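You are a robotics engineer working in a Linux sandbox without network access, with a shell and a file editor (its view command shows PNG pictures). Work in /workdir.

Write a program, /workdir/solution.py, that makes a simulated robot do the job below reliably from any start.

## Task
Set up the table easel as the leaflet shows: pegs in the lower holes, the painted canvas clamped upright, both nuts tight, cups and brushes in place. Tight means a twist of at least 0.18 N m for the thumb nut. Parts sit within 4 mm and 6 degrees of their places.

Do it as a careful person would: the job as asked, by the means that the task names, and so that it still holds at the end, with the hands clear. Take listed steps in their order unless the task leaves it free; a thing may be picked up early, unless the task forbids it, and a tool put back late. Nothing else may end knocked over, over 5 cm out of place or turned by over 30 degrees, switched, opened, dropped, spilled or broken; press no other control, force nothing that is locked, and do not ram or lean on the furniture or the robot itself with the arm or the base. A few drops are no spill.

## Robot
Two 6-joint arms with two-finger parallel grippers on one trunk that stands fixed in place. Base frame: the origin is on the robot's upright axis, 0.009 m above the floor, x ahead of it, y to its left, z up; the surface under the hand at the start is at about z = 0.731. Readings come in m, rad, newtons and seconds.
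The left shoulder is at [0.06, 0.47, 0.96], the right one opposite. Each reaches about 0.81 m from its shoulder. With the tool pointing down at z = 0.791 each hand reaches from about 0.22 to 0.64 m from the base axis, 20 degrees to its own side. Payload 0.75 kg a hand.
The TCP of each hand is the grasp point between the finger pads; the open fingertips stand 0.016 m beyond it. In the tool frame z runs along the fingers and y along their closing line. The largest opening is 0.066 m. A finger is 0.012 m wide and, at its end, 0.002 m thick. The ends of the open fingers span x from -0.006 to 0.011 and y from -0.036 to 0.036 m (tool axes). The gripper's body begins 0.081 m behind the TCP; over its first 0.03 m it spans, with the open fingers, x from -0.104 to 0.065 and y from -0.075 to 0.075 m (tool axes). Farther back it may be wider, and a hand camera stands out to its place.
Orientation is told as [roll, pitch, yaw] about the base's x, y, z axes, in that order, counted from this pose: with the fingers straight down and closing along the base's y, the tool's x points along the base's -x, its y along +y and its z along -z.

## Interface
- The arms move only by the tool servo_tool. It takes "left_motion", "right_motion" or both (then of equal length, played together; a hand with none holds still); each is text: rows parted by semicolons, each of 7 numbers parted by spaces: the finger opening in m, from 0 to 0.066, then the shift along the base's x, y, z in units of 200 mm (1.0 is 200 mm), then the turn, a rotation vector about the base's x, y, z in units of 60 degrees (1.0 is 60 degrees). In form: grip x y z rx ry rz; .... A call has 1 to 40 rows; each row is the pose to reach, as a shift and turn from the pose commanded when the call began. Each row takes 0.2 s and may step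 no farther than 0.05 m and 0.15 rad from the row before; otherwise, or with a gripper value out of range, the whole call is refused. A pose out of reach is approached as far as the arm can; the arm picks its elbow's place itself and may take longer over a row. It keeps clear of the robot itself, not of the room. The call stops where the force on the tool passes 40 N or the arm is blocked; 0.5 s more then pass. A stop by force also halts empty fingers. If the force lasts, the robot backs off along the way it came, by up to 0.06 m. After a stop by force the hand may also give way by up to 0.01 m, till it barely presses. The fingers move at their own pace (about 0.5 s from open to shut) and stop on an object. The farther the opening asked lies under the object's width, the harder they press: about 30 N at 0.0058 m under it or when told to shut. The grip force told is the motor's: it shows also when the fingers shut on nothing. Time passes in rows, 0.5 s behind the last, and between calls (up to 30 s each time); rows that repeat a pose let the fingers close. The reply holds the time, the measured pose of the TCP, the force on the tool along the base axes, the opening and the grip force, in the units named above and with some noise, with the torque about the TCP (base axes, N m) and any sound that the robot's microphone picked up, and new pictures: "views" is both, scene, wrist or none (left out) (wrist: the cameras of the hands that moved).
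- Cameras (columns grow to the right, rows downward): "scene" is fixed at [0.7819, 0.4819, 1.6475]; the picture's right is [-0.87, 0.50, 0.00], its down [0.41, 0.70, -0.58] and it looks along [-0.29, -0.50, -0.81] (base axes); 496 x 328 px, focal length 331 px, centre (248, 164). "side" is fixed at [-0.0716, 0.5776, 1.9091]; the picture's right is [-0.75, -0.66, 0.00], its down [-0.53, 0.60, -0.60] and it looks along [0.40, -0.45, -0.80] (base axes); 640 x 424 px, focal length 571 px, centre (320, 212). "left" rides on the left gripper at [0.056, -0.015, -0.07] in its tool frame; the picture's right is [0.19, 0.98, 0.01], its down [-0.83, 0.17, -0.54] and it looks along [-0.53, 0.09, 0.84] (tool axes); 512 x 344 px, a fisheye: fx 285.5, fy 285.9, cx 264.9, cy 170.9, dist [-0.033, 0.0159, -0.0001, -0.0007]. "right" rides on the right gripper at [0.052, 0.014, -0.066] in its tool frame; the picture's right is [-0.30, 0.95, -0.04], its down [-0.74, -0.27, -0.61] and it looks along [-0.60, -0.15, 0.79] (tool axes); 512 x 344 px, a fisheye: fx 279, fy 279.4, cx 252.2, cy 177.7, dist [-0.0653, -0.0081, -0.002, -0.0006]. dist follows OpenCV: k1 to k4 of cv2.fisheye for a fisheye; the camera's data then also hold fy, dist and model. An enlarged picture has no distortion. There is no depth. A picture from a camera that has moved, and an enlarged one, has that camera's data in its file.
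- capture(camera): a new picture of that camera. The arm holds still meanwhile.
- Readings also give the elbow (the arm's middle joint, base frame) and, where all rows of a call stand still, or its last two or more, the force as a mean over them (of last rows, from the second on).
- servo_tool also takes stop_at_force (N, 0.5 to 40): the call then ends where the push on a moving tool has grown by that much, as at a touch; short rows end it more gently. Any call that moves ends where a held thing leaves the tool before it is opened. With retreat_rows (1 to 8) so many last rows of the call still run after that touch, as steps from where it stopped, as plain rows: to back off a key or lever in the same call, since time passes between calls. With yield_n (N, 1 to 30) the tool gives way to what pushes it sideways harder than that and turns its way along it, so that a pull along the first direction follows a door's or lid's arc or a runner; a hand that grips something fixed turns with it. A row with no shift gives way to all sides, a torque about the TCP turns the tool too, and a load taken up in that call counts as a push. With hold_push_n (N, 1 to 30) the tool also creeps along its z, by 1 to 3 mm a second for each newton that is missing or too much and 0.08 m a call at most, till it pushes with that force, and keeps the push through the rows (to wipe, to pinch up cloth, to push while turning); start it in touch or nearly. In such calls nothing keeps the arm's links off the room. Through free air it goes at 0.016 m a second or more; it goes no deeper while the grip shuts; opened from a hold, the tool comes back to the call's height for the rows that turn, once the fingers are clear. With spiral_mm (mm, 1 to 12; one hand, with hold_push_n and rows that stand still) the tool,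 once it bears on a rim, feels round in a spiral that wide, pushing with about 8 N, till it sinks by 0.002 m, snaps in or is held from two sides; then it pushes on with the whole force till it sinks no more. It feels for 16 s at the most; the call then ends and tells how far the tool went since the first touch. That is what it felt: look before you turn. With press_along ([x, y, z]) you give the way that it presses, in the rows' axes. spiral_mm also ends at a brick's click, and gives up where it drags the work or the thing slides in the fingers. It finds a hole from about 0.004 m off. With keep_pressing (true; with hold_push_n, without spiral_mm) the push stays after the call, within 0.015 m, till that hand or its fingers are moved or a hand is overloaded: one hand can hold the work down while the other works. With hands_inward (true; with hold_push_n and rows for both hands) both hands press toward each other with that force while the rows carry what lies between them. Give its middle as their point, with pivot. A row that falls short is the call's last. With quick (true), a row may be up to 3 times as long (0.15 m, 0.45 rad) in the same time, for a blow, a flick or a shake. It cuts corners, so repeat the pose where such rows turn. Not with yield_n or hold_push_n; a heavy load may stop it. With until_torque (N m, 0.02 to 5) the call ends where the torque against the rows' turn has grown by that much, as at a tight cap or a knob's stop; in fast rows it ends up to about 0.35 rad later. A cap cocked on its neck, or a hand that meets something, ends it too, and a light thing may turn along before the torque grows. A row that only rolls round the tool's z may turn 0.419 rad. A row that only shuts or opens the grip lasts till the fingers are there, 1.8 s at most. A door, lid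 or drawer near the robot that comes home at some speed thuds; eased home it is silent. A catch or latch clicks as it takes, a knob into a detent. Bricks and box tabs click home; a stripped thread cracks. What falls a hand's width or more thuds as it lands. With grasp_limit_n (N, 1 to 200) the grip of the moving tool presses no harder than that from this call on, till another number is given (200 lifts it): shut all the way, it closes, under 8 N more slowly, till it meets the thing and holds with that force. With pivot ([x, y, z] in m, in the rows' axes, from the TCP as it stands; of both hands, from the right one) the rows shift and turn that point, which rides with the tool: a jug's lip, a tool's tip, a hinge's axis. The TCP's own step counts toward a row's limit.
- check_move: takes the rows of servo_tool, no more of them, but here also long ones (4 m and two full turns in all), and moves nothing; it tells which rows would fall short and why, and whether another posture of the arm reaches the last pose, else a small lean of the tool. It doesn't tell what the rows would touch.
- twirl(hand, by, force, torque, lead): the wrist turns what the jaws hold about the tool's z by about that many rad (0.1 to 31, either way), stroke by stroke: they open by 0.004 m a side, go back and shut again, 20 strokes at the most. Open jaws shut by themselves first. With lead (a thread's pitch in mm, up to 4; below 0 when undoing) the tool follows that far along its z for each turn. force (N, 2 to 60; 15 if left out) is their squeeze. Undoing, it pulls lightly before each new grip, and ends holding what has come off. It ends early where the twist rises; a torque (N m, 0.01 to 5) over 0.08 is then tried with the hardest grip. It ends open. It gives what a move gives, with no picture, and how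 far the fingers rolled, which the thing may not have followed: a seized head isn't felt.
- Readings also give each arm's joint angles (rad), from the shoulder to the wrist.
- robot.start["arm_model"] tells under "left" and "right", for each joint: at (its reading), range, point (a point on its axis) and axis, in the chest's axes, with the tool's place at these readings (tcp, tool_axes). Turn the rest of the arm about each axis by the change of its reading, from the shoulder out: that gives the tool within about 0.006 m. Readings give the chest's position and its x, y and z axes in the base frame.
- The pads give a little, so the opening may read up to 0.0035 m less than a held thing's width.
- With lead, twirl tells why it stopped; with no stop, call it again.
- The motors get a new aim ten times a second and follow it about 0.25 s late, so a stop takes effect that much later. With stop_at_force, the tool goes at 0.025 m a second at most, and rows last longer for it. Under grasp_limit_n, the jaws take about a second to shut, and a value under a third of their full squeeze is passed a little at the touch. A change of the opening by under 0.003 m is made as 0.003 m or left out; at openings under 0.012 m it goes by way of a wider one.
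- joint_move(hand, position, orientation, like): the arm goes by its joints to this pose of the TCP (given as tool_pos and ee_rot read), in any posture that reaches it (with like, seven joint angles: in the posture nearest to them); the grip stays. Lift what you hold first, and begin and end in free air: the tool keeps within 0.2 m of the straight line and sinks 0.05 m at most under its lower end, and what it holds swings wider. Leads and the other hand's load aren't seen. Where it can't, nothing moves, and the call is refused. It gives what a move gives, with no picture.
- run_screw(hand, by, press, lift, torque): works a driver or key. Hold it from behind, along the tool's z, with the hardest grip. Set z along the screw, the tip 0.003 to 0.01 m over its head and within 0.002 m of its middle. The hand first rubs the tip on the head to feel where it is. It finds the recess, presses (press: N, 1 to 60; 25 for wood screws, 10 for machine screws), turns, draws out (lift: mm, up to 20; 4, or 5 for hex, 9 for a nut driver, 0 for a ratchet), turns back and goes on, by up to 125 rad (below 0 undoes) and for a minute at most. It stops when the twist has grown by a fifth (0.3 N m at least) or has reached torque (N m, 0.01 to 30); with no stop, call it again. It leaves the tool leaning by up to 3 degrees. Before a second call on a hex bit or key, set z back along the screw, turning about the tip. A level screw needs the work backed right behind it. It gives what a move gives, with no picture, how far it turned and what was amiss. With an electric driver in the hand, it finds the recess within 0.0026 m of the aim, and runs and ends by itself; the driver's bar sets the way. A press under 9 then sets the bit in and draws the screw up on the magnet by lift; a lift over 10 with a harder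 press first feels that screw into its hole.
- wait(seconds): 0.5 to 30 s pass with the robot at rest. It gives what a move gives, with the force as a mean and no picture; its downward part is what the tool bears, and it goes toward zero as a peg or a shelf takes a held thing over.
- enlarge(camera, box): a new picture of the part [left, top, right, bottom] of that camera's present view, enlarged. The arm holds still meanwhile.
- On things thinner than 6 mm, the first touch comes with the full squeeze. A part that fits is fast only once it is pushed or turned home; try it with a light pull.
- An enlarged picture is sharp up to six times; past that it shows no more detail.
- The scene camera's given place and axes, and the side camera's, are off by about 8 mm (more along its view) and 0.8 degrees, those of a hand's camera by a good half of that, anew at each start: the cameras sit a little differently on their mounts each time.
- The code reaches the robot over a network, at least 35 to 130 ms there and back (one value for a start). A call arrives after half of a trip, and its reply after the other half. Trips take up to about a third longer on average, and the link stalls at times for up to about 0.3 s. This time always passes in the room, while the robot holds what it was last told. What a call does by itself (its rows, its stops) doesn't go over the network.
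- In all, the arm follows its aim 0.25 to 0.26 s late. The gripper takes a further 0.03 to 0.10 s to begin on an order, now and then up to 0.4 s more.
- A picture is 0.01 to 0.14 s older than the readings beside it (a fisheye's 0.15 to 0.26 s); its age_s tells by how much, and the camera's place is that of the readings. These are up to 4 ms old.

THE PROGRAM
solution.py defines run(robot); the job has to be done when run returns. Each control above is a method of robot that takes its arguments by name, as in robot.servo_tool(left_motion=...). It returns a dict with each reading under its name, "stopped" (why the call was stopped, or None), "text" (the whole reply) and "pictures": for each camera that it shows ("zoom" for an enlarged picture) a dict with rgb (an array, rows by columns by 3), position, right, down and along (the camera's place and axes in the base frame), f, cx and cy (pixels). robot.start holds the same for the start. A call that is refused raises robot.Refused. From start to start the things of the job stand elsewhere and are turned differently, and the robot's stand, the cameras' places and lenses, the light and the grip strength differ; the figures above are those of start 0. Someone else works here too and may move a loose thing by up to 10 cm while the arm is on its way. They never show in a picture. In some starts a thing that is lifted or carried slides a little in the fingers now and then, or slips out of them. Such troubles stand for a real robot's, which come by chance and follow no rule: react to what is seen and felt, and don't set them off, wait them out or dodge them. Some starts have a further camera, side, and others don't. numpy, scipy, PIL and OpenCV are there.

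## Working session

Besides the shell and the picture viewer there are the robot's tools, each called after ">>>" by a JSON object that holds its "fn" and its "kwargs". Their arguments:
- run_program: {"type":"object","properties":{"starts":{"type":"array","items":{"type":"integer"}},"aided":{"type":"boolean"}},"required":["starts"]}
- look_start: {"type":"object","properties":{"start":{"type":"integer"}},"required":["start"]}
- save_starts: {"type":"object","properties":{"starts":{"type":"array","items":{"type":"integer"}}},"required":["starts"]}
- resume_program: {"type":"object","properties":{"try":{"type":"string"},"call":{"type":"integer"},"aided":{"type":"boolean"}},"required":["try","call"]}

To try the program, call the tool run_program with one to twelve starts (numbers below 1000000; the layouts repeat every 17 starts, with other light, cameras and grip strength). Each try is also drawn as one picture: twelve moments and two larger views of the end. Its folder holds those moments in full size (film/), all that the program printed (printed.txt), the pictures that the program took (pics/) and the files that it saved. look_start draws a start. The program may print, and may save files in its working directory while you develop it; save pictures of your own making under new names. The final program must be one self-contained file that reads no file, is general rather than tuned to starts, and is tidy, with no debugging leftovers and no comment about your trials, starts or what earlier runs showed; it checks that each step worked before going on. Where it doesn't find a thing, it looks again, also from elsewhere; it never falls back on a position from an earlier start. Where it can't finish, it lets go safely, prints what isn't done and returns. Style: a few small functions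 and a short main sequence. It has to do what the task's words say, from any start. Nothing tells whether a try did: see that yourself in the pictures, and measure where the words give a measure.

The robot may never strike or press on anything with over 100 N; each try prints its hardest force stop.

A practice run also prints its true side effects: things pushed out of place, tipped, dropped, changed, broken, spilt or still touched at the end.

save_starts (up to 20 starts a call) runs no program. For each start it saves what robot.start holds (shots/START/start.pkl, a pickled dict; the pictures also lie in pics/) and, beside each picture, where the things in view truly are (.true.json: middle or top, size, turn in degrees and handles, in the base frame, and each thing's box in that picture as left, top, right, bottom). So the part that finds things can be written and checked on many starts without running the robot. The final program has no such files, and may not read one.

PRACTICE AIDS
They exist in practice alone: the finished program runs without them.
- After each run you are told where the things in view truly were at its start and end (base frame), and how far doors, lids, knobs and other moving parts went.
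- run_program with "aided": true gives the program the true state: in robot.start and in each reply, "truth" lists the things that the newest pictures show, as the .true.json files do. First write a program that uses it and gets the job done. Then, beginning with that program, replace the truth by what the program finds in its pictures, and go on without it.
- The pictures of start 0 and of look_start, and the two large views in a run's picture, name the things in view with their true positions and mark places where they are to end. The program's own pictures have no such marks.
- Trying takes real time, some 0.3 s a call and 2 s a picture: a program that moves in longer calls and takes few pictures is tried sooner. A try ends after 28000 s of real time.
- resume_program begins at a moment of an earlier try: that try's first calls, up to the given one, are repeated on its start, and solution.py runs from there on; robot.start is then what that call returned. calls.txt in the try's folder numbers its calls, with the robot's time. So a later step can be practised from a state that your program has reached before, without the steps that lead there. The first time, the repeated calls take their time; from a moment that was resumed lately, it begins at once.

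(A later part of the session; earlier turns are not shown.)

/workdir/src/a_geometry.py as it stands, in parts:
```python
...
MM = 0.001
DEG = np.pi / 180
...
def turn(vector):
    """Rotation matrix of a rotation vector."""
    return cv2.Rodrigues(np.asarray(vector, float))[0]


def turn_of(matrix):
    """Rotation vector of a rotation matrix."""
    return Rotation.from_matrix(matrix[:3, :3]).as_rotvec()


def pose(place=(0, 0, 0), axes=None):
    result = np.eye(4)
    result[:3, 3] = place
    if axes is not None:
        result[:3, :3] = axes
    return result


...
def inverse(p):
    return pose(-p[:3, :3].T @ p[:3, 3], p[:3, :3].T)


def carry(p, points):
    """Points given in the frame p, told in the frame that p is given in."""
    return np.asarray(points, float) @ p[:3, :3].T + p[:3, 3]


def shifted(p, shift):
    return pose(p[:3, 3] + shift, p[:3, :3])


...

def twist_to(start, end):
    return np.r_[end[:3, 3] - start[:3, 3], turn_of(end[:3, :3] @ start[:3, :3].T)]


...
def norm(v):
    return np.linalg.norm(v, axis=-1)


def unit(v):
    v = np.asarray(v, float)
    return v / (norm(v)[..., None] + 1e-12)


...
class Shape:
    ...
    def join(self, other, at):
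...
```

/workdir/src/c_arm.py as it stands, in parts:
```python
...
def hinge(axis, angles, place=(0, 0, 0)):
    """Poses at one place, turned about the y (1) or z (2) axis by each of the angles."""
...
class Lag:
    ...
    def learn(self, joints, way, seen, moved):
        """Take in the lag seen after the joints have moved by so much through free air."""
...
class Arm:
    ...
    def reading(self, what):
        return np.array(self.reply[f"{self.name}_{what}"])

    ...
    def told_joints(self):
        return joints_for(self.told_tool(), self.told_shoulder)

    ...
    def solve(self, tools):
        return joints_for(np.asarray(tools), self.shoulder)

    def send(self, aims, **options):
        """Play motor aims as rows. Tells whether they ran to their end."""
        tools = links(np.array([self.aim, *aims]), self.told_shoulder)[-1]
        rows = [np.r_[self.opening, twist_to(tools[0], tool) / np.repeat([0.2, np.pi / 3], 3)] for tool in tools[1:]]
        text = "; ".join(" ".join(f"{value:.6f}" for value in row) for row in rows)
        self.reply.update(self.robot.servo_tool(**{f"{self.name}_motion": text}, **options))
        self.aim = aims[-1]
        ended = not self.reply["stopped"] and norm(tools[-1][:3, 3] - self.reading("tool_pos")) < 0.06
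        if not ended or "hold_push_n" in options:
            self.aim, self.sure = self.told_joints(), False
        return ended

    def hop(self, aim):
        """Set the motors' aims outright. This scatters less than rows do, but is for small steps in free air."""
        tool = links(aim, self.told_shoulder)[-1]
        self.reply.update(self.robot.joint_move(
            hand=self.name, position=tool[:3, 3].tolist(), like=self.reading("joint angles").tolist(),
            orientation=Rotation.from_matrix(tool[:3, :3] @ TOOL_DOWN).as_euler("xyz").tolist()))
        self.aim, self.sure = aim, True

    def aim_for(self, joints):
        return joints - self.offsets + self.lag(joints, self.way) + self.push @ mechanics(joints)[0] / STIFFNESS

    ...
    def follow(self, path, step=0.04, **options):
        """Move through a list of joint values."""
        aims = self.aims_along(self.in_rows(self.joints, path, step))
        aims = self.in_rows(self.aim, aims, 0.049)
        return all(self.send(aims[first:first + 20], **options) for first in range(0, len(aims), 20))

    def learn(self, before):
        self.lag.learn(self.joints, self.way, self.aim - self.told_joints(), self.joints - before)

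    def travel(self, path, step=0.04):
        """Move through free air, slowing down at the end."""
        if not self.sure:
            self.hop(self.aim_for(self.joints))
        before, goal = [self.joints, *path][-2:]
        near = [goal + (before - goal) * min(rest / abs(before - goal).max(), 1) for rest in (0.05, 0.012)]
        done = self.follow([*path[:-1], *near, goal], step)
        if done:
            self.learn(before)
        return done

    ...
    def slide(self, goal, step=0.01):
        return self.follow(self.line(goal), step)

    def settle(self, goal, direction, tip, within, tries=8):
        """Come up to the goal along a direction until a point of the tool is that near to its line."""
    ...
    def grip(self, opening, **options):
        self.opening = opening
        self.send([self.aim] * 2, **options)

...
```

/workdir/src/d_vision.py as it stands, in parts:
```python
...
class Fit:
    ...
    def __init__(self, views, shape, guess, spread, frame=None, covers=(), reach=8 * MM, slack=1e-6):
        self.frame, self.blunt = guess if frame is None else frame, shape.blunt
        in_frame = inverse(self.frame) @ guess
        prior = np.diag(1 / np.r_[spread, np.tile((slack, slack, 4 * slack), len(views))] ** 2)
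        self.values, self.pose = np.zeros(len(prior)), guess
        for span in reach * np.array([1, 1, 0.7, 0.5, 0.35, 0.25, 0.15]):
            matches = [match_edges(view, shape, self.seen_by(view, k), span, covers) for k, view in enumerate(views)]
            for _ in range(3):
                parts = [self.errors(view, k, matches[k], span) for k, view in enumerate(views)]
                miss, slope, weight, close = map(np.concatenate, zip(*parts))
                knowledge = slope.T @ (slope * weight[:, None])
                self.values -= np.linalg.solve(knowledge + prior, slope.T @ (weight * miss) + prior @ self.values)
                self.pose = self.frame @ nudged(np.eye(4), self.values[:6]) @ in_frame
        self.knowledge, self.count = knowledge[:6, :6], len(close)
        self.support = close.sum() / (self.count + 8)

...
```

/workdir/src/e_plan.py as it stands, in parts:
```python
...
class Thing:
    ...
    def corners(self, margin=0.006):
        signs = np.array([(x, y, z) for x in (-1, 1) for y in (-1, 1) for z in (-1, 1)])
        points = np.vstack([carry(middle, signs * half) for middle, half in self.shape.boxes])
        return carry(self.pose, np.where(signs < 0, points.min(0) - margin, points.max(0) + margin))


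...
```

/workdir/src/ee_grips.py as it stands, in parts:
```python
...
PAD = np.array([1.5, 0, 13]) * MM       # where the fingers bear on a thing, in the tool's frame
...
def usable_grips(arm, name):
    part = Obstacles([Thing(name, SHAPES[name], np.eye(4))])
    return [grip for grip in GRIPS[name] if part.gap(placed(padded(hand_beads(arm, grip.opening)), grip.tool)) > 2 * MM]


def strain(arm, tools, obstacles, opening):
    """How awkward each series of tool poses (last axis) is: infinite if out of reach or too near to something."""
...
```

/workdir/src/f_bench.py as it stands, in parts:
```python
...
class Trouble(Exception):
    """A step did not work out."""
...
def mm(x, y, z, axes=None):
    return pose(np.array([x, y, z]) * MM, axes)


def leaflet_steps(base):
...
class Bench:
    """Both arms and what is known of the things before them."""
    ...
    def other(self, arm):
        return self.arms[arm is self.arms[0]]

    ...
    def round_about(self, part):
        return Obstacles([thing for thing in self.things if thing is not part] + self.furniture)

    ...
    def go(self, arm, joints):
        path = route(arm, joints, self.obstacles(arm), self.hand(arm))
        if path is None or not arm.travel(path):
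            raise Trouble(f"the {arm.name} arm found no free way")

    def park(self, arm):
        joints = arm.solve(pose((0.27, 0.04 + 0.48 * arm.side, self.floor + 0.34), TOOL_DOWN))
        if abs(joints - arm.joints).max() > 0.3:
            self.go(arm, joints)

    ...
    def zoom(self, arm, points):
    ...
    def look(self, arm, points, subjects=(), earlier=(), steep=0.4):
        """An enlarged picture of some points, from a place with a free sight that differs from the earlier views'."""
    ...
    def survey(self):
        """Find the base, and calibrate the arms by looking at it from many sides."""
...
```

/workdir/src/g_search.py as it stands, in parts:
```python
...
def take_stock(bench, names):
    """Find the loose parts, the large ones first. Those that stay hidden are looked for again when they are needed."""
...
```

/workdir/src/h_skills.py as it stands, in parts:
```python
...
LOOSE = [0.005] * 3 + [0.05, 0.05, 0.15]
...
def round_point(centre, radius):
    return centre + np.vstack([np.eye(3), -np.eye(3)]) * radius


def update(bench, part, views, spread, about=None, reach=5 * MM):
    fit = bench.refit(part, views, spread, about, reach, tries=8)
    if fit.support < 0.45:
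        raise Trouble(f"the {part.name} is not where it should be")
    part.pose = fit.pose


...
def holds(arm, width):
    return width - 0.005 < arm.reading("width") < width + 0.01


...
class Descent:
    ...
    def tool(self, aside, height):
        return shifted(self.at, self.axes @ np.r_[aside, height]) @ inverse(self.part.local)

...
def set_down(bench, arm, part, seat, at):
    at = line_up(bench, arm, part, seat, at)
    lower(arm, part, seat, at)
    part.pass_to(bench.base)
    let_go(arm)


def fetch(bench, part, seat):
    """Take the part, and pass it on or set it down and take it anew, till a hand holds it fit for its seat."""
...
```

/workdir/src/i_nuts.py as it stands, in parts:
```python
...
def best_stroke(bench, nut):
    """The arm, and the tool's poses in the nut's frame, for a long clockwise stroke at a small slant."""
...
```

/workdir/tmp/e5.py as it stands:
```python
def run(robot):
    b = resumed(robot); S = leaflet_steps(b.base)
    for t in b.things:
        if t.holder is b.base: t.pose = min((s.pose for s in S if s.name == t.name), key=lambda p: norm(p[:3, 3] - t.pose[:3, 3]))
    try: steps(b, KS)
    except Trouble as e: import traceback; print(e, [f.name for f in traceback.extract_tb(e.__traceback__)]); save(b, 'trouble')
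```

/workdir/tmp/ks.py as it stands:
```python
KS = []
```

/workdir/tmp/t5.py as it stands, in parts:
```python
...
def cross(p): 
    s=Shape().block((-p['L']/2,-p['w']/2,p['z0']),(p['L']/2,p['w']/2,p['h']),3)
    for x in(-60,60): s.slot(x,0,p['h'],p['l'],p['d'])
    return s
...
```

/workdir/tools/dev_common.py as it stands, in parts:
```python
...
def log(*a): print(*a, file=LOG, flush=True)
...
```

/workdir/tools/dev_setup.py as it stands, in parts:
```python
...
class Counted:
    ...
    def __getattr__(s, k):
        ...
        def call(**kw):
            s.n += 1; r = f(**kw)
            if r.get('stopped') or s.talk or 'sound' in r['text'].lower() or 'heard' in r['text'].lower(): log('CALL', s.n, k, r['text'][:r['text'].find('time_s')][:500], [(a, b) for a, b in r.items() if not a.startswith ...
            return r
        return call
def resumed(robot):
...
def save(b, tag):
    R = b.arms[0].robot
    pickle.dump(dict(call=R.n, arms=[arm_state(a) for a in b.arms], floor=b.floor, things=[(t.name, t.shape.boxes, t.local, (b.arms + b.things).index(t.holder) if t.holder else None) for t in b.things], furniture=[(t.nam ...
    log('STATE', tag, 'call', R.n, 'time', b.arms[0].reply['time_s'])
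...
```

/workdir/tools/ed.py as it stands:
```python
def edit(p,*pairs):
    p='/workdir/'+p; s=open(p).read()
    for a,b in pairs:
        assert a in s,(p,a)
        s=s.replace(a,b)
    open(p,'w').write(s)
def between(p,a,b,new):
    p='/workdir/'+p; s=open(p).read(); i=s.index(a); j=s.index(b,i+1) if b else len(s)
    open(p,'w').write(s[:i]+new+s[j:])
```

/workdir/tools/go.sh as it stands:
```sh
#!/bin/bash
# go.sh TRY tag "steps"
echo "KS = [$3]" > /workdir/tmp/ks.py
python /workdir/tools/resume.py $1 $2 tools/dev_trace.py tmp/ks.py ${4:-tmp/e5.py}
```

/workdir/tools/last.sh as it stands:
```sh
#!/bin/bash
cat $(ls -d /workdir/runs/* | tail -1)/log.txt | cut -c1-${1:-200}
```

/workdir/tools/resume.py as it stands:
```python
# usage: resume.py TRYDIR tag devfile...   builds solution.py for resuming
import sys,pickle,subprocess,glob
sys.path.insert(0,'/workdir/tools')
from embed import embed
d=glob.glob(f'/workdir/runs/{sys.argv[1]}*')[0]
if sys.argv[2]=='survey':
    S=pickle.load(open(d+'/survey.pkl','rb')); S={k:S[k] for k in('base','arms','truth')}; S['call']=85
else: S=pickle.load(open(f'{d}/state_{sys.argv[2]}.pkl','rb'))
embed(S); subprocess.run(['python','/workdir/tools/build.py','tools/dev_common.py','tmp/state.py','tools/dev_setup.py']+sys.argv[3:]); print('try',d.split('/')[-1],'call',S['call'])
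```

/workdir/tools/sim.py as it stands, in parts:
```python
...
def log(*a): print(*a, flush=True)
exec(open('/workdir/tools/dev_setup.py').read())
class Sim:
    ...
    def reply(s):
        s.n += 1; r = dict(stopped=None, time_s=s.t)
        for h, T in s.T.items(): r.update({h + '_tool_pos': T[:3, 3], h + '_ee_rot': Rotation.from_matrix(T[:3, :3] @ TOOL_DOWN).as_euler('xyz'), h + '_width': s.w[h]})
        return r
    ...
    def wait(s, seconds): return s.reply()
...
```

View /workdir/start0/pics/000_side.png

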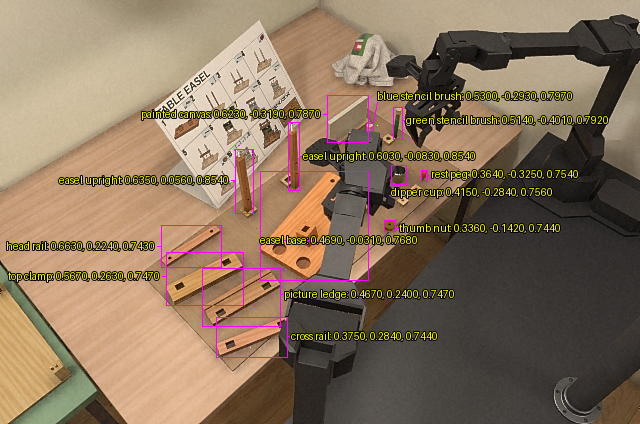

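```bash
cd /workdir && python - <<'E'
import sys; sys.path.insert(0,'tools')
from ed import *
edit('src/a_geometry.py',('''def twist_to(start, end):''','''def squared(p):
    """p without the skew that rounding leaves in its axes."""
    return pose(p[:3, 3], turn(turn_of(p)))


def twist_to(start, end):'''))
edit('src/d_vision.py',('''self.frame, self.blunt = guess if frame is None else frame, shape.blunt
        in_frame = inverse(self.frame) @ guess''','''self.frame, self.blunt = squared(guess if frame is None else frame), shape.blunt
        in_frame = squared(inverse(self.frame) @ guess)'''))
edit('tools/dev_setup.py',("s.n += 1; r = f(**kw)\n","s.n += 1; r = f(**kw)\n            if r.get('truth'): s.truth = r['truth']\n"))
E
cat > tmp/e6.py <<'E'
def run(robot):
    b = resumed(robot); seat = leaflet_steps(b.base)[9]; nut = next(t for t in b.things if t.name == 'nut')
    p = carry(inverse(seat.pose), nut.pose[:3, 3]); nut.pose = seat.pose @ mm(0, 0, 7)
    A, tools = best_stroke(b, nut); nut.pose = seat.pose @ pose(p * (1, 1, 0) + Z * MM); N = nut.pose
    O = b.other(A); pts = round_point(carry(N, Z * .005), .025); b.look(O, pts, [nut], steep=.3)
    first = shifted(tools[0], unit(tools[0][:3, 2] * (1, 1, 0)) * 4 * MM)
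    def note(tag):
        r = A.robot.wait(seconds=.5); A.reply.update(r)
        T, F = A.reading('ft_torque'), A.reading('wrist_force'); b.zoom(O, pts)
        tr = [(t['centre'], t['yaw'], t['tilt']) for t in A.robot.truth if 'nut' in t['name'] and t['centre'][2] > .9]
        log('N', tag, 'w', round(A.reading('width') / MM, 1), A.reading('grasp_force'), 'T', T @ A.pose[:3, :3], 'Ta', round((T + np.cross(A.pose[:3, 3] - N[:3, 3], F)) @ N[:3, 2], 3), F, carry(inverse(seat.pose) @ A.pose, PAD) / MM, round(twist_to(N @ tools[0], A.pose)[3:] @ N[:3, 2] / DEG, 1), tr)
    fine = lambda a: A.solve(N @ hinge(2, -np.array(a) * DEG) @ first)
    A.follow(fine(np.arange(100, -1, -10))); note('open'); A.grip(0, grasp_limit_n=12); note('shut'); log(A.robot.truth)
    for q in fine(np.arange(10, 101, 10)):
        A.follow([q], .025); note('')
    A.grip(.036); note('open'); save(b, 'seated')
    a = 100
    for k in range(3):
        A.follow(fine(np.r_[np.arange(a, 24, -5), 30])); note('open'); A.grip(0, grasp_limit_n=200); note('shut')
        for q in fine(np.arange(34, 55, 4)):
            A.follow([q], .025); note('')
        a = 55; A.grip(.036); note('open')
E
tools/go.sh 032 k19 "" tmp/e6.py
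```

```text
1839 lines
try 032_start0 call 849
```

>>> {"fn": "resume_program", "kwargs": {"try": "032_start0", "call": 849, "aided": true}}

```text
start 0: the program ran to its end; ended at 1564 s after 167 calls; force stops 0; side effects: none; picture: runs/038_start0/film.png
truly, at the start (base frame, m): easel base middle [0.469, -0.031, 0.768], turned -83.0 degrees; easel upright middle [0.635, 0.056, 0.854], turned 87.0 degrees; rest peg middle [0.364, -0.325, 0.754], turned -155.0 degrees; easel upright middle [0.603, -0.083, 0.854], turned 98.0 degrees; rest peg middle [0.355, 0.012, 0.754], turned 116.0 degrees; cross rail middle [0.375, 0.284, 0.744], turned 65.0 degrees; picture ledge middle [0.467, 0.24, 0.747], turned 76.0 degrees; top clamp middle [0.567, 0.263, 0.747], turned -106.0 degrees; head rail middle [0.663, 0.224, 0.743], turned -98.0 degrees; painted canvas middle [0.623, -0.319, 0.787], turned 87.0 degrees; dipper cup middle [0.415, -0.284, 0.756], turned 107.0 degrees; dipper cup middle [0.499, -0.517, 0.75], turned -92.0 degrees; blue stencil brush middle [0.53, -0.293, 0.797], turned -135.0 degrees; green stencil brush middle [0.514, -0.401, 0.792], turned -108.0 degrees; yellow stencil brush middle [0.503, -0.238, 0.787], turned -61.0 degrees; thumb nut middle [0.336, -0.142, 0.744], turned -28.0 degrees
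truly, at the end (base frame, m): easel base middle [0.468, -0.033, 0.768], turned -84.0 degrees; easel upright middle [0.477, 0.028, 0.877], turned 96.0 degrees; easel upright middle [0.491, -0.091, 0.877], turned 96.0 degrees; cross rail middle [0.471, -0.033, 0.803], turned 96.0 degrees; picture ledge middle [0.467, -0.034, 0.837], turned -84.0 degrees; top clamp middle [0.49, -0.03, 0.942], turned -84.0 degrees; head rail middle [0.502, -0.029, 0.976], turned -83.0 degrees; painted canvas middle [0.473, -0.033, 0.89], turned -84.0 degrees; dipper cup middle [0.416, -0.284, 0.756], turned 107.0 degrees; dipper cup middle [0.499, -0.517, 0.75], turned -92.0 degrees; blue stencil brush middle [0.53, -0.293, 0.797], turned -135.0 degrees; green stencil brush middle [0.514, -0.4, 0.792], turned -108.0 degrees; yellow stencil brush middle [0.503, -0.238, 0.787], turned -61.0 degrees; thumb nut middle [0.497, 0.031, 0.989], turned -91.0 degrees; thumb nut middle [0.477, -0.286, 0.744], turned 77.0 degrees; easel project board middle [0.505, -0.036, 0.74], turned -93.0 degrees
```

```bash
cd /workdir && tools/last.sh 900
```

```text
N open w 35.7 0.1 T [ 0.1   0.02 -0.04] Ta -0.07 [-2.3  4.5 -1.1] [-2.96  5.92  9.04] 0.1 [([0.497, 0.032, 0.989], 6.0, 11)]
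N shut w 26.4 11.2 T [ 0.   -0.08  0.04] Ta -0.049 [-1.9  4.4  0.5] [-2.33  5.84  9.23] 0.3 [([0.497, 0.033, 0.989], 6.0, 11)]
[{'name': 'easel base', 'centre': [0.467, -0.033, 0.768], 'size': [0.296, 0.15, 0.062], 'yaw': -83.0, 'tilt': 0, 'foot_top_z': [0.737, 0.799]}, {'name': 'easel upright', 'centre': [0.476, 0.029, 0.877], 'size': [0.018, 0.014, 0.235], 'yaw': 97.0, 'tilt': 11, 'foot_top_z': [0.76, 0.994]}, {'name': 'rest peg', 'centre': [0.472, -0.093, 0.82], 'size': [0.014, 0.014, 0.034], 'yaw': 132.0, 'tilt': 83, 'foot_top_z': [0.81, 0.829]}, {'name': 'easel upright', 'centre': [0.491, -0.09, 0.877], 'size': [0.018, 0.014, 0.235], 'yaw': 97.0, 'tilt': 11, 'foot_top_z': [0.76, 0.994]}, {'name': 'rest peg', 'centre': [0.457, 0.027, 0.82], 'size': [0.014, 0.014, 0.034], 'yaw': -79.0, 'tilt': 83, 'foot_top_z': [0.808, 0.831]}, {'name': 'cross rail', 'centre': [0.47, -0.032, 0.803], 'size': [0.176, 0.028, 0.014], 'yaw': 97.0, 'tilt': 10, 'foot_top_z': [0.793, 0.812]}, {'name': 'picture ledge', 'centre': [0.46
N  w 26.4 11.5 T [-0.13 -0.01  0.03] Ta 0.101 [ 3.7 -4.7  1.2] [-1.58  5.91  9.17] -10.1 [([0.497, 0.032, 0.989], -4.0, 11)]
N  w 26.4 11.4 T [-0.12 -0.02  0.04] Ta 0.071 [ 3.7 -4.  -0.1] [-0.8   5.93  8.98] -19.9 [([0.497, 0.032, 0.989], -14.0, 11)]
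N  w 26.4 11.7 T [-0.09  0.07  0.04] Ta 0.056 [ 3.4 -4.4  0.4] [-0.2   5.07  9.26] -30.1 [([0.497, 0.032, 0.989], -24.0, 10)]
N  w 26.4 11.5 T [-0.11  0.03  0.02] Ta 0.074 [ 2.8 -3.7 -1. ] [0.78 5.   8.86] -39.9 [([0.497, 0.031, 0.989], -34.0, 11)]
N  w 26.4 11.2 T [-0.08 -0.07  0.04] Ta 0.028 [ 2.2 -0.9  0.4] [1.39 4.15 8.88] -50.1 [([0.497, 0.031, 0.989], -44.0, 10)]
N  w 26.4 11.9 T [-0.1  -0.06  0.11] Ta 0.012 [-2.3 -0.2  0.2] [2.02 3.61 8.92] -60.2 [([0.497, 0.031, 0.989], -54.0, 10)]
N  w 26.4 11.7 T [-0.13 -0.04  0.01] Ta 0.101 [-3.6  2.1  1.1] [1.82 3.05 8.88] -70.0 [([0.497, 0.031, 0.989], -64.0, 10)]
N  w 26.4 10.7 T [-0.15 -0.   -0.05] Ta 0.154 [-3.2  1.6 -0.6] [1.98 1.87 8.94] -79.8 [([0.496, 0.031, 0.989], -69.0, 10)]
N  w 25.8 9.9 T [-0.13 -0.04 -0.03] Ta 0.125 [-3.4  1.9  0.3] [3.14 1.3  9.09] -90.1 [([0.496, 0.032, 0.989], -69.0, 10)]
N  w 26.1 10.7 T [-0.13  0.03 -0.12] Ta 0.197 [-4.6  1.9 -0.4] [2.09 0.39 8.69] -99.8 [([0.496, 0.032, 0.989], -72.0, 10)]
N open w 36.0 0.1 T [-0.01  0.06  0.  ] Ta 0.003 [-0.9  1.3  0.1] [2.09 0.41 8.59] -99.8 [([0.496, 0.031, 0.989], -72.0, 10)]
STATE seated call 908 time 1475.4
N open w 36.0 0.0 T [-0.01  0.02 -0.01] Ta 0.024 [ 2.6 -4.  -0.1] [0.04 5.63 8.24] -30.1 [([0.496, 0.031, 0.989], -71.0, 10)]
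N shut w 25.5 30.4 T [-0.09  0.09  0.01] Ta 0.068 [ 3.2 -3.3  0.6] [-0.05  5.49  8.53] -30.0 [([0.496, 0.032, 0.989], -71.0, 10)]
N  w 25.5 30.0 T [-0.25  0.06 -0.05] Ta 0.232 [ 3.  -4.4 -0.6] [0.25 4.88 8.54] -33.8 [([0.496, 0.032, 0.989], -74.0, 10)]
N  w 25.5 30.3 T [-0.22  0.05 -0.09] Ta 0.232 [ 3.  -4.   0.4] [0.39 4.33 8.73] -37.5 [([0.496, 0.032, 0.989], -77.0, 10)]
N  w 25.5 30.3 T [-0.27  0.01 -0.1 ] Ta 0.278 [ 3.8 -4.  -0.5] [0.5  3.87 8.78] -41.8 [([0.496, 0.032, 0.989], -80.0, 10)]
N  w 25.5 30.1 T [-0.24  0.03 -0.12] Ta 0.268 [ 2.2 -3.9 -0.5] [1.02 4.06 8.77] -45.0 [([0.496, 0.032, 0.989], -83.0, 10)]
N  w 25.5 30.2 T [-0.27  0.07 -0.16] Ta 0.316 [ 3.2 -3.3  0. ] [0.96 3.58 8.4 ] -49.4 [([0.496, 0.032, 0.989], -86.0, 10)]
N  w 25.5 30.4 T [-0.23 -0.02 -0.2 ] Ta 0.311 [-2.1  0.3  0.2] [0.87 3.57 8.43] -53.2 [([0.496, 0.032, 0.989], -88.0, 10)]
N open w 36.5 0.1 T [-0.03 -0.03  0.01] Ta 0.018 [-2.2  2.4 -0.3] [0.96 3.87 7.85] -54.2 [([0.496, 0.031, 0.989], -87.0, 10)]
N open w 36.5 0.1 T [0.01 0.04 0.  ] Ta -0.01 [ 3.6 -3.3  0.7] [-1.74  6.97  8.76] -30.0 [([0.496, 0.031, 0.989], -87.0, 10)]
N shut w 26.1 30.2 T [-0.08  0.04  0.02] Ta 0.058 [ 2.4 -4.6  0.5] [-0.9   6.    9.12] -30.1 [([0.497, 0.033, 0.989], -87.0, 11)]
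N  w 26.1 29.8 T [-0.24  0.05 -0.1 ] Ta 0.248 [ 4.3 -3.5 -0.8] [0.34 4.75 8.89] -33.6 [([0.496, 0.032, 0.989], -89.0, 10)]
N  w 25.8 29.4 T [-0.17  0.06 -0.1 ] Ta 0.206 [ 3.4 -3.7 -0.2] [0.85 4.38 8.89] -37.7 [([0.496, 0.032, 0.989], -89.0, 10)]
N  w 25.8 30.0 T [-0.21  0.08 -0.05] Ta 0.197 [ 2.9 -3.8 -0.6] [0.97 4.03 8.77] -41.7 [([0.496, 0.032, 0.989], -89.0, 10)]
N  w 25.5 30.3 T [-0.08  0.06 -0.03] Ta 0.086 [ 3.5 -2.6 -0.4] [1.57 4.08 8.8 ] -45.9 [([0.496, 0.032, 0.989], -89.0, 10)]
N  w 25.5 29.9 T [-0.21  0.09 -0.09] Ta 0.223 [ 3.3 -4.8  0.1] [1.51 4.19 8.81] -49.6 [([0.496, 0.032, 0.989], -89.0, 10)]
N  w 25.5 30.0 T [-0.29 -0.06 -0.13] Ta 0.302 [-2.5  1.3  1. ] [1.34 3.75 8.9 ] -53.7 [([0.496, 0.032, 0.989], -91.0, 10)]
N open w 36.5 0.0 T [ 0.03 -0.06 -0.01] Ta -0.01 [-1.2  1.2  0. ] [0.96 4.32 8.99] -54.1 [([0.496, 0.031, 0.989], -89.0, 10)]
N open w 36.5 0.0 T [-0.04  0.08  0.01] Ta 0.033 [ 2.7 -4.4 -0.6] [-0.67  5.86  8.44] -29.8 [([0.497, 0.031, 0.989], -89.0, 10)]
N shut w 25.8 30.1 T [-0.08  0.03 -0.02] Ta 0.083 [ 2.8 -4.5 -0.1] [-0.72  5.43  8.57] -29.8 [([0.497, 0.032, 0.989], -89.0, 11)]
N  w 25.8 30.1 T [-0.26  0.01 -0.08] Ta 0.269 [ 2.3 -4.3  0.4] [0.12 4.42 8.54] -33.8 [([0.496, 0.032, 0.989], -91.0, 10)]
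N  w 26.1 29.9 T [-0.23  0.07 -0.08] Ta 0.243 [ 2.8 -4.9  0.5] [0.47 4.08 8.51] -37.2 [([0.496, 0.032, 0.989], -91.0, 10)]
N  w 25.8 29.8 T [-0.2   0.03 -0.05] Ta 0.191 [ 3.8 -4.2  0.3] [0.99 4.09 8.5 ] -41.8 [([0.496, 0.032, 0.989], -91.0, 10)]
N  w 25.8 29.7 T [-0.1   0.07 -0.03] Ta 0.102 [ 3.2 -3.2  0.1] [1.2  3.54 8.5 ] -46.0 [([0.496, 0.031, 0.989], -91.0, 10)]
N  w 25.5 30.3 T [-0.1   0.1  -0.05] Ta 0.113 [ 1.7 -2.5 -1.7] [1.16 3.77 9.3 ] -50.0 [([0.496, 0.032, 0.99], -91.0, 10)]
N  w 25.5 30.2 T [-0.24 -0.01 -0.11] Ta 0.256 [-2.7  1.6 -0.1] [1.18 4.65 9.1 ] -53.4 [([0.497, 0.032, 0.99], -92.0, 10)]
N open w 36.5 0.0 T [0.03 0.04 0.02] Ta -0.034 [-2.   1.6 -0.5] [1.47 4.4  9.18] -54.1 [([0.497, 0.031, 0.989], -91.0, 10)]
```

```bash
cd /workdir && cat > tmp/e6.py <<'E'
def run(robot):
    b = resumed(robot); seat = leaflet_steps(b.base)[9]; nut = next(t for t in b.things if t.name == 'nut')
    p = carry(inverse(seat.pose), nut.pose[:3, 3]); nut.pose = seat.pose @ mm(0, 0, 7)
    A, tools = best_stroke(b, nut); nut.pose = seat.pose @ pose(p * (1, 1, 0) + Z * MM); N = nut.pose
    O = b.other(A); pts = round_point(carry(N, Z * .005), .025); b.look(O, pts, [nut], steep=.3)
    first = shifted(tools[0], unit(tools[0][:3, 2] * (1, 1, 0)) * 4 * MM)
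    def note(tag):
        Ts = []
        for s in (.5, .5, .5, 3, 3):
            r = A.robot.wait(seconds=s); A.reply.update(r)
            T, F = A.reading('ft_torque'), A.reading('wrist_force'); Ts.append((T + np.cross(A.pose[:3, 3] - N[:3, 3], F)) @ N[:3, 2])
        b.zoom(O, pts)
        tr = [(t['centre'], t['yaw'], t['tilt']) for t in A.robot.truth if 'nut' in t['name'] and t['centre'][2] > .9]
        log('N', tag, 'w', round(A.reading('width') / MM, 1), A.reading('grasp_force'), 'T', T @ A.pose[:3, :3], 'Ta', np.array(Ts), F, carry(inverse(seat.pose) @ A.pose, PAD) / MM, round(twist_to(N @ tools[0], A.pose)[3:] @ N[:3, 2] / DEG, 1), tr)
    fine = lambda a: A.solve(N @ hinge(2, -np.array(a) * DEG) @ first)
    for k in range(8):
        a = -twist_to(N @ tools[0], A.pose)[3:] @ N[:3, 2] / DEG
        A.follow(fine(np.linspace(a, 0, 10))); A.grip(0, grasp_limit_n=200)
        ok = A.follow(fine(np.arange(10, 101, 10)), .02, until_torque=.04 if k < 5 else .04 * (k - 3)); note(f'{k} {ok}')
        A.grip(.036)
E
tools/go.sh 032 k15 "" tmp/e6.py
```

```text
1837 lines
try 032_start0 call 827
```

>>> {"fn": "resume_program", "kwargs": {"try": "032_start0", "call": 827, "aided": true}}

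```text
start 0: the program ran to its end; ended at 1576 s after 94 calls; force stops 0; side effects: none; picture: runs/039_start0/film.png
truly, at the start (base frame, m): easel base middle [0.469, -0.031, 0.768], turned -83.0 degrees; easel upright middle [0.635, 0.056, 0.854], turned 87.0 degrees; rest peg middle [0.364, -0.325, 0.754], turned -155.0 degrees; easel upright middle [0.603, -0.083, 0.854], turned 98.0 degrees; rest peg middle [0.355, 0.012, 0.754], turned 116.0 degrees; cross rail middle [0.375, 0.284, 0.744], turned 65.0 degrees; picture ledge middle [0.467, 0.24, 0.747], turned 76.0 degrees; top clamp middle [0.567, 0.263, 0.747], turned -106.0 degrees; head rail middle [0.663, 0.224, 0.743], turned -98.0 degrees; painted canvas middle [0.623, -0.319, 0.787], turned 87.0 degrees; dipper cup middle [0.415, -0.284, 0.756], turned 107.0 degrees; dipper cup middle [0.499, -0.517, 0.75], turned -92.0 degrees; blue stencil brush middle [0.53, -0.293, 0.797], turned -135.0 degrees; green stencil brush middle [0.514, -0.401, 0.792], turned -108.0 degrees; yellow stencil brush middle [0.503, -0.238, 0.787], turned -61.0 degrees; thumb nut middle [0.336, -0.142, 0.744], turned -28.0 degrees
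truly, at the end (base frame, m): easel base middle [0.468, -0.033, 0.768], turned -83.0 degrees; easel upright middle [0.476, 0.028, 0.877], turned 96.0 degrees; easel upright middle [0.491, -0.091, 0.877], turned 97.0 degrees; cross rail middle [0.47, -0.033, 0.803], turned 97.0 degrees; picture ledge middle [0.466, -0.034, 0.837], turned -83.0 degrees; top clamp middle [0.489, -0.03, 0.942], turned -83.0 degrees; head rail middle [0.503, -0.028, 0.976], turned -83.0 degrees; painted canvas middle [0.473, -0.033, 0.89], turned -83.0 degrees; dipper cup middle [0.416, -0.284, 0.756], turned 107.0 degrees; dipper cup middle [0.499, -0.517, 0.75], turned -92.0 degrees; blue stencil brush middle [0.53, -0.293, 0.797], turned -135.0 degrees; green stencil brush middle [0.514, -0.4, 0.792], turned -108.0 degrees; yellow stencil brush middle [0.503, -0.238, 0.787], turned -61.0 degrees; thumb nut middle [0.496, 0.031, 0.989], turned -75.0 degrees; thumb nut middle [0.477, -0.286, 0.744], turned 77.0 degrees; easel project board middle [0.505, -0.036, 0.74], turned -93.0 degrees
```

```bash
cd /workdir && tools/last.sh 400
```

```text
N 0 True w 25.8 30.1 T [-0.08  0.   -0.  ] Ta [0.08 0.06 0.08 0.06 0.08] [-3.9  2.4 -0.4] [2.07 1.65 8.55] -100.1 [([0.497, 0.031, 0.99], -41.0, 10)]
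N 1 True w 25.5 29.4 T [-0.11  0.03  0.02] Ta [0.11 0.05 0.07 0.08 0.09] [-4.   2.5  0.7] [1.67 0.96 8.1 ] -100.4 [([0.496, 0.032, 0.99], -139.0, 10)]
N 2 True w 25.8 29.5 T [-0.05  0.03  0.01] Ta [0.05 0.1  0.08 0.08 0.06] [-4.8  1.9  0.7] [1.74 0.98 8.66] -100.2 [([0.496, 0.032, 0.99], 122.0, 10)]
N 3 True w 25.8 30.1 T [-0.1  -0.02  0.05] Ta [0.1  0.05 0.11 0.05 0.06] [-4.1  1.8 -0.7] [1.73 0.79 8.34] -100.0 [([0.496, 0.031, 0.99], 22.0, 10)]
CALL 880 servo_tool  [('stopped', 'stopped in row 20 (left hand): the torque grew by the amount asked; the commanded pose is now the measured one'), ('time_s', 1493.1), ("left joints allow a turn about the tool's z of", [1.92, -4.189]), ('stops so far', '1, the hardest at 51 N'), ('stopped in row 20 (left hand)', 'the torque grew by the amount asked; the commanded pose is now the measured one')]
N 4 False w 25.5 30.0 T [0.16 0.01 0.01] Ta [-0.2  -0.13 -0.14 -0.13 -0.14] [ 3.4 -0.1  3.5] [3.23 2.73 8.64] -98.3 [([0.498, 0.031, 0.989], -76.0, 11)]
N 5 True w 0.0 20.9 T [-0.09  0.    0.01] Ta [0.08 0.06 0.06 0.04 0.07] [-4.   2.4  0.1] [ 2.69 -0.66 24.23] -99.8 [([0.496, 0.031, 0.989], -75.0, 10)]
N 6 True w 0.0 23.5 T [-0.06  0.03 -0.01] Ta [0.03 0.1  0.08 0.06 0.06] [-4.4  2.8 -1.3] [ 2.8 -1.4 23.6] -100.0 [([0.497, 0.031, 0.989], -75.0, 10)]
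N 7 True w 0.0 24.2 T [-0.11  0.01  0.  ] Ta [0.07 0.07 0.05 0.05 0.09] [-4.5  2.5 -1.5] [ 2.68 -1.02 24.31] -99.8 [([0.496, 0.031, 0.989], -75.0, 10)]
```

```bash
cd /workdir && python - <<'E'
import sys; sys.path.insert(0,'tools')
from ed import *
edit('src/c_arm.py',('''        if not ended or "hold_push_n" in options:
            self.aim, self.sure = self.told_joints(), False
''','''        if not ended:
            self.way, self.push = np.zeros((2, 6))
            self.aim, self.sure = self.aim_for(self.joints), False
'''),('''        """Move through a list of joint values."""
''','''        """Move through a list of joint values."""
        if not self.sure:
            self.hop(self.aim_for(self.joints))
'''),('''slowing down at the end."""
        if not self.sure:
            self.hop(self.aim_for(self.joints))
''','''slowing down at the end."""
'''))
E
cat > tmp/e6.py <<'E'
def run(robot):
    b = resumed(robot); seat = leaflet_steps(b.base)[9]; nut = next(t for t in b.things if t.name == 'nut')
    p = carry(inverse(seat.pose), nut.pose[:3, 3]); nut.pose = seat.pose @ mm(0, 0, 7)
    A, tools = best_stroke(b, nut); nut.pose = seat.pose @ pose(p * (1, 1, 0) + Z * MM); N = nut.pose
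    O = b.other(A); pts = round_point(carry(N, Z * .005), .025); b.look(O, pts, [nut], steep=.3)
    def note(tag):
        T, F = A.reading('ft_torque'), A.reading('wrist_force')
        b.zoom(O, pts)
        tr = [(t['centre'], t['yaw'], t['tilt']) for t in A.robot.truth if 'nut' in t['name'] and t['centre'][2] > .9]
        log('N', tag, 'w', round(A.reading('width') / MM, 1), A.reading('grasp_force'), 'T', T @ A.pose[:3, :3], F, carry(inverse(seat.pose) @ A.pose, PAD) / MM, round(twist_to(N @ tools[0], A.pose)[3:] @ N[:3, 2] / DEG, 1), tr)
    first = shifted(tools[0], unit(tools[0][:3, 2] * (1, 1, 0)) * 4 * MM)
    fine = lambda a: A.solve(N @ hinge(2, -np.array(a) * DEG) @ first)
    for k, lim in enumerate([.04, .08, .12, .15, .18, .2, .22, .24, .26, .28, .3, .35]):
        a = -twist_to(N @ tools[0], A.pose)[3:] @ N[:3, 2] / DEG
        A.follow(fine(np.linspace(a, 30 if k else 0, 10))); A.grip(0, grasp_limit_n=200)
        ok = A.follow(fine(np.arange(32, 67, 2) if k else np.arange(10, 101, 10)), .02, until_torque=lim); note(f'{lim} {ok}')
        A.grip(.036)
E
tools/go.sh 032 k19 "" tmp/e6.py
```

```text
1835 lines
try 032_start0 call 849
```

>>> {"fn": "resume_program", "kwargs": {"try": "032_start0", "call": 849, "aided": true}}

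```text
start 0: the program ran to its end; ended at 1554 s after 89 calls; force stops 0; side effects: none; picture: runs/040_start0/film.png
truly, at the start (base frame, m): easel base middle [0.469, -0.031, 0.768], turned -83.0 degrees; easel upright middle [0.635, 0.056, 0.854], turned 87.0 degrees; rest peg middle [0.364, -0.325, 0.754], turned -155.0 degrees; easel upright middle [0.603, -0.083, 0.854], turned 98.0 degrees; rest peg middle [0.355, 0.012, 0.754], turned 116.0 degrees; cross rail middle [0.375, 0.284, 0.744], turned 65.0 degrees; picture ledge middle [0.467, 0.24, 0.747], turned 76.0 degrees; top clamp middle [0.567, 0.263, 0.747], turned -106.0 degrees; head rail middle [0.663, 0.224, 0.743], turned -98.0 degrees; painted canvas middle [0.623, -0.319, 0.787], turned 87.0 degrees; dipper cup middle [0.415, -0.284, 0.756], turned 107.0 degrees; dipper cup middle [0.499, -0.517, 0.75], turned -92.0 degrees; blue stencil brush middle [0.53, -0.293, 0.797], turned -135.0 degrees; green stencil brush middle [0.514, -0.401, 0.792], turned -108.0 degrees; yellow stencil brush middle [0.503, -0.238, 0.787], turned -61.0 degrees; thumb nut middle [0.336, -0.142, 0.744], turned -28.0 degrees
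truly, at the end (base frame, m): easel base middle [0.467, -0.033, 0.768], turned -83.0 degrees; easel upright middle [0.476, 0.029, 0.877], turned 96.0 degrees; easel upright middle [0.49, -0.091, 0.877], turned 97.0 degrees; cross rail middle [0.47, -0.032, 0.803], turned 97.0 degrees; picture ledge middle [0.466, -0.033, 0.837], turned -83.0 degrees; top clamp middle [0.489, -0.03, 0.942], turned -83.0 degrees; head rail middle [0.502, -0.028, 0.976], turned -83.0 degrees; painted canvas middle [0.472, -0.032, 0.89], turned -83.0 degrees; dipper cup middle [0.416, -0.284, 0.756], turned 107.0 degrees; dipper cup middle [0.499, -0.517, 0.75], turned -92.0 degrees; blue stencil brush middle [0.53, -0.293, 0.797], turned -135.0 degrees; green stencil brush middle [0.514, -0.4, 0.792], turned -108.0 degrees; yellow stencil brush middle [0.503, -0.238, 0.787], turned -61.0 degrees; thumb nut middle [0.496, 0.031, 0.989], turned -102.0 degrees; thumb nut middle [0.477, -0.286, 0.744], turned 77.0 degrees; easel project board middle [0.505, -0.036, 0.74], turned -93.0 degrees
```

```bash
cd /workdir && tools/last.sh 400 | grep -v CALL
```

```text
N 0.04 False w 26.1 30.1 T [0.17 0.13 0.01] [1.3 0.3 3.4] [2.38 3.99 7.91] -72.3 [([0.497, 0.031, 0.989], -66.0, 11)]
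N 0.08 False w 25.5 30.0 T [-0.21  0.07 -0.01] [ 0.7 -0.7  0.7] [1.01 4.57 9.13] -40.5 [([0.497, 0.031, 0.989], -76.0, 10)]
N 0.12 False w 25.5 30.3 T [-0.08  0.07 -0.01] [ 0.3 -1.   0.4] [1.14 5.4  9.48] -38.3 [([0.496, 0.032, 0.989], -78.0, 10)]
N 0.15 False w 25.2 30.3 T [ 0.1  -0.18 -0.07] [-0.9  0.6 -1. ] [0.89 4.31 9.97] -38.0 [([0.495, 0.032, 0.99], -77.0, 10)]
N 0.18 False w 25.5 30.4 T [-0.17  0.05 -0.01] [ 0.5 -1.3 -1.2] [1.02 5.12 9.59] -39.2 [([0.496, 0.032, 0.989], -79.0, 10)]
N 0.2 False w 25.5 30.3 T [-0.1  -0.14 -0.03] [0.7 0.2 1.8] [ 0.59  4.97 10.26] -39.0 [([0.496, 0.032, 0.989], -79.0, 10)]
N 0.22 False w 25.5 29.9 T [-0.16 -0.04 -0.03] [-2.2  1.1 -0.7] [0.68 5.36 8.81] -40.6 [([0.496, 0.033, 0.989], -79.0, 10)]
N 0.24 False w 25.5 29.4 T [-0.22  0.08 -0.07] [-0.3  0.   1.3] [0.77 4.45 8.41] -51.9 [([0.496, 0.033, 0.989], -88.0, 10)]
N 0.26 False w 25.5 30.1 T [-0.21  0.13 -0.02] [ 1.  -1.2  1.7] [1.99 4.79 9.22] -55.0 [([0.497, 0.032, 0.989], -89.0, 10)]
N 0.28 False w 25.5 30.0 T [-0.16  0.15  0.02] [ 2.9 -1.1  1.6] [3.   4.98 9.77] -61.2 [([0.497, 0.032, 0.989], -97.0, 10)]
N 0.3 False w 25.5 29.8 T [-0.15 -0.06 -0.03] [-1.   0.2 -0.6] [0.33 5.32 9.36] -32.8 [([0.496, 0.032, 0.989], -98.0, 10)]
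N 0.35 True w 25.5 30.4 T [-0.37 -0.04 -0.09] [-2.1  1.5  0.2] [2.02 3.28 9.41] -65.6 [([0.496, 0.032, 0.989], -103.0, 10)]
```

```bash
cd /workdir && cat > src/i_nuts.py <<'E'


# ---------------------------------------------------------------- turning the nuts

THREAD = 7 * MM                 # a nut's way from where it is set on to the head rail
SEATED, TIGHT, TOO_TIGHT = 0.04, 0.27, 0.5      # growth of the twist in a stroke; the grip itself may add 0.09


def best_stroke(bench, nut, home):
    """The arm, and the tool's poses in the nut's frame, for a long clockwise stroke at a small slant."""
    obstacles, options = bench.round_about(nut), []
    for arm in bench.arms:
        for grip in usable_grips(arm, "nut"):
            tools = hinge(2, -np.arange(48) * 15 * DEG) @ shifted(grip.tool, (grip.tool[:3, 2] * (5, 5, 0) + 1.5 * Z) * MM)
            costs = strain(arm, home @ np.stack([tools, np.roll(tools, -1, 0)], 1)[:24], obstacles, grip.opening)
            for first, count in np.ndindex(24, 13):
                worst = np.roll(costs, -first)[:count].max(initial=0)
                options.append((10 * grip.cost + worst + 12 / (count + 0.1), arm, tools[first:first + count + 1]))
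    _, arm, tools = min(options, key=lambda option: option[0])
    if len(tools) < 4:
        raise Trouble("no hand can turn the nut")
    return arm, tools


class Winder:
    """A hand that turns a nut stroke by stroke, swinging round the nut's axis."""

    def __init__(self, bench, nut, home):
        self.arm, tools = best_stroke(bench, nut, home)
        self.tool, self.span = tools[0], 15 * (len(tools) - 1)
        self.angle, self.home = self.span / 2, home
        self.arm.opening = 0.038
        bench.park(bench.other(self.arm))
        bench.go(self.arm, self.arm.solve(self.tool_at(self.angle, 0.03)))
        update(bench, nut, [bench.zoom(self.arm, nut.corners(0.012))], LOOSE)
        self.home = home @ pose(carry(inverse(home), nut.pose[:3, 3]) * (1, 1, 0))
        self.arm.slide(self.tool_at(self.angle, 4 * MM))
        self.arm.settle(self.tool_at(self.angle), -home[:3, 2], PAD, 0.8 * MM, tries=4)

    def tool_at(self, angle, height=0):
        return self.home @ hinge(2, -angle * DEG, Z * height) @ self.tool

    def swing(self, angle, pace, **options):
        """Tells whether the hand got to the angle."""
        angles = np.linspace(self.angle, angle, int(abs(angle - self.angle) / pace) + 2)[1:]
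        before, ended = self.arm.joints, self.arm.follow(self.arm.solve(self.tool_at(angles)), 0.03, **options)
        self.angle = angle - twist_to(self.tool_at(angle), self.arm.pose)[3:] @ self.home[:3, 2]
        if ended and self.arm.opening:
            self.arm.learn(before)
        return ended

    def stroke(self, length, pace, twist):
        """Grip, turn and open. Tells whether the twist grew by that much."""
        self.swing((self.span - length) / 2, 7)
        self.arm.grip(0, grasp_limit_n=200)
        gripped = holds(self.arm, 0.026)
        resisted = gripped and not self.swing((self.span + length) / 2, pace, until_torque=twist)
        self.arm.grip(0.038)
        if not gripped:
            raise Trouble("the fingers missed the nut")
        return resisted

    def wind(self):
        """Run the nut down, then turn on till the fingers slip. Tells whether it is tight."""
        if not any(self.stroke(self.span, 6, SEATED) for _ in range(3600 // self.span)):
            return False
        for _ in range(2):
            self.stroke(36, 2, TOO_TIGHT)
        return any(self.stroke(36, 2, TIGHT) for _ in range(3))

    def leave(self):
        self.arm.slide(self.tool_at(self.angle, 0.03))


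def tighten(bench, nut, seat):
    home = seat.pose @ pose(-Z * THREAD)
    for _ in range(4):
        winder = Winder(bench, nut, home)
        try:
            tight = winder.wind()
        finally:
            winder.leave()
        if abs(misplacement(bench, winder.arm, nut, seat)[2] + THREAD) < 2 * MM and tight:
            return
    raise Trouble("the nut is not tight")
E
cat > src/j_main.py <<'E'


# ---------------------------------------------------------------- the job

def loose_part(bench, seat):
    """A part for the seat: the one in hand, else the nearest. If none is known, the table is searched."""
    for _ in range(2):
        parts = [thing for thing in bench.things if thing.name == seat.name and not thing.fitted]
        if parts:
            return min(parts, key=lambda part: part.failures - 9 * bool(part.holder) + norm(part.pose[:3, 3] - seat.pose[:3, 3]))
        look_for(bench, seat.name)
    raise Trouble(f"the {seat.name} is not to be found")


def install(bench, seat, tries=6):
    """Get a part into its seat and see that it is there."""
    for left in range(tries)[::-1]:
        part = loose_part(bench, seat)
        try:
            arm, at = fetch(bench, part, seat)
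            set_down(bench, arm, part, seat, at)
            confirm(bench, arm, part, seat)
            return part
        except Trouble:
            part.failures += 1
            if not left:
                raise
            recover(bench, part)


def withdraw(bench):
    """Lay down what the hands still hold, and take them out of the way."""
    for arm in bench.arms:
        with contextlib.suppress(Trouble, arm.robot.Refused):
            for part in [thing for thing in bench.things if thing.holder is arm]:
                lay_down(bench, arm, part)
            bench.park(arm)


def run(robot):
    bench = Bench(robot)
    steps = leaflet_steps(bench.base)
    try:
        bench.survey()
        take_stock(bench, [seat.name for seat in steps])
        while steps:
            part = install(bench, steps[0])
            if part.name == "nut":
                tighten(bench, part, steps[0])
            steps.pop(0)
    except (Trouble, robot.Refused) as trouble:
        print(f"Stopped: {trouble}. Not done: {', '.join(seat.name for seat in steps)}.")
    withdraw(bench)
E
grep -n "self.base = \|self.base\b" src/f_bench.py | head -40
```

```text
66:        self.base = self.mat = None
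97:            return [Seat(name, self.base, mm(*place, PLATE - 16), 16) for place in BRUSH_PLACES.values()]
98:        return [Seat(name, self.base, mm(0, y, PLATE), 0) for y in (-56, 56) if name in ("nut", "cup")]
185:            fit = Fit([view], seat.mark, self.base.pose, [0.002, 0.002, 0.0005] + [1e-4] * 3, view.pose, covers, 4 * MM)
187:                view.pose = shifted(view.pose, self.base.pose[:3, 3] - fit.pose[:3, 3])
192:            view = self.look(arm, self.base.corners(0.02 + 0.04 * attempt) * (1, 1, 0) + Z * (self.floor + 0.03), [self.base])
193:            fit = self.refit(self.base, [view], ON_TABLE)
195:                found = search_base(view, self.base.pose[:3, 3], 0.13, yaw_of(self.base.pose) + np.arange(-30, 31, 2) * DEG)
196:                self.base.pose = flat_pose(*found.pose[:2, 3], self.base.pose[2, 3], yaw_of(found.pose))
197:                fit = self.refit(self.base, [view], ON_TABLE)
199:                self.base.pose = fit.pose
205:        fit = search_base(view, self.base.pose[:3, 3], span, yaw_of(self.base.pose) + np.arange(-6, 7, 2) * DEG)
210:        self.base.pose = calibrate(self.arms, self.sightings, self.base.pose)
211:        self.floor = self.base.pose[2, 3] - FEET * MM
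217:        chance, target = np.random.default_rng(1), carry(self.base.pose, (0, 0, 0.03))
219:                               target + self.base.pose[:3, 0] * chance.uniform(-0.04, 0.04), chance.uniform(-np.pi, np.pi))
234:        self.base = Thing("base", BASE, fit.pose)
243:                self.sight_base(self.zoom(arm, carry(self.base.pose, corners)), 0.03)
251:        self.mat, self.things = Thing("mat", MAT, fit.pose), [self.base]
```

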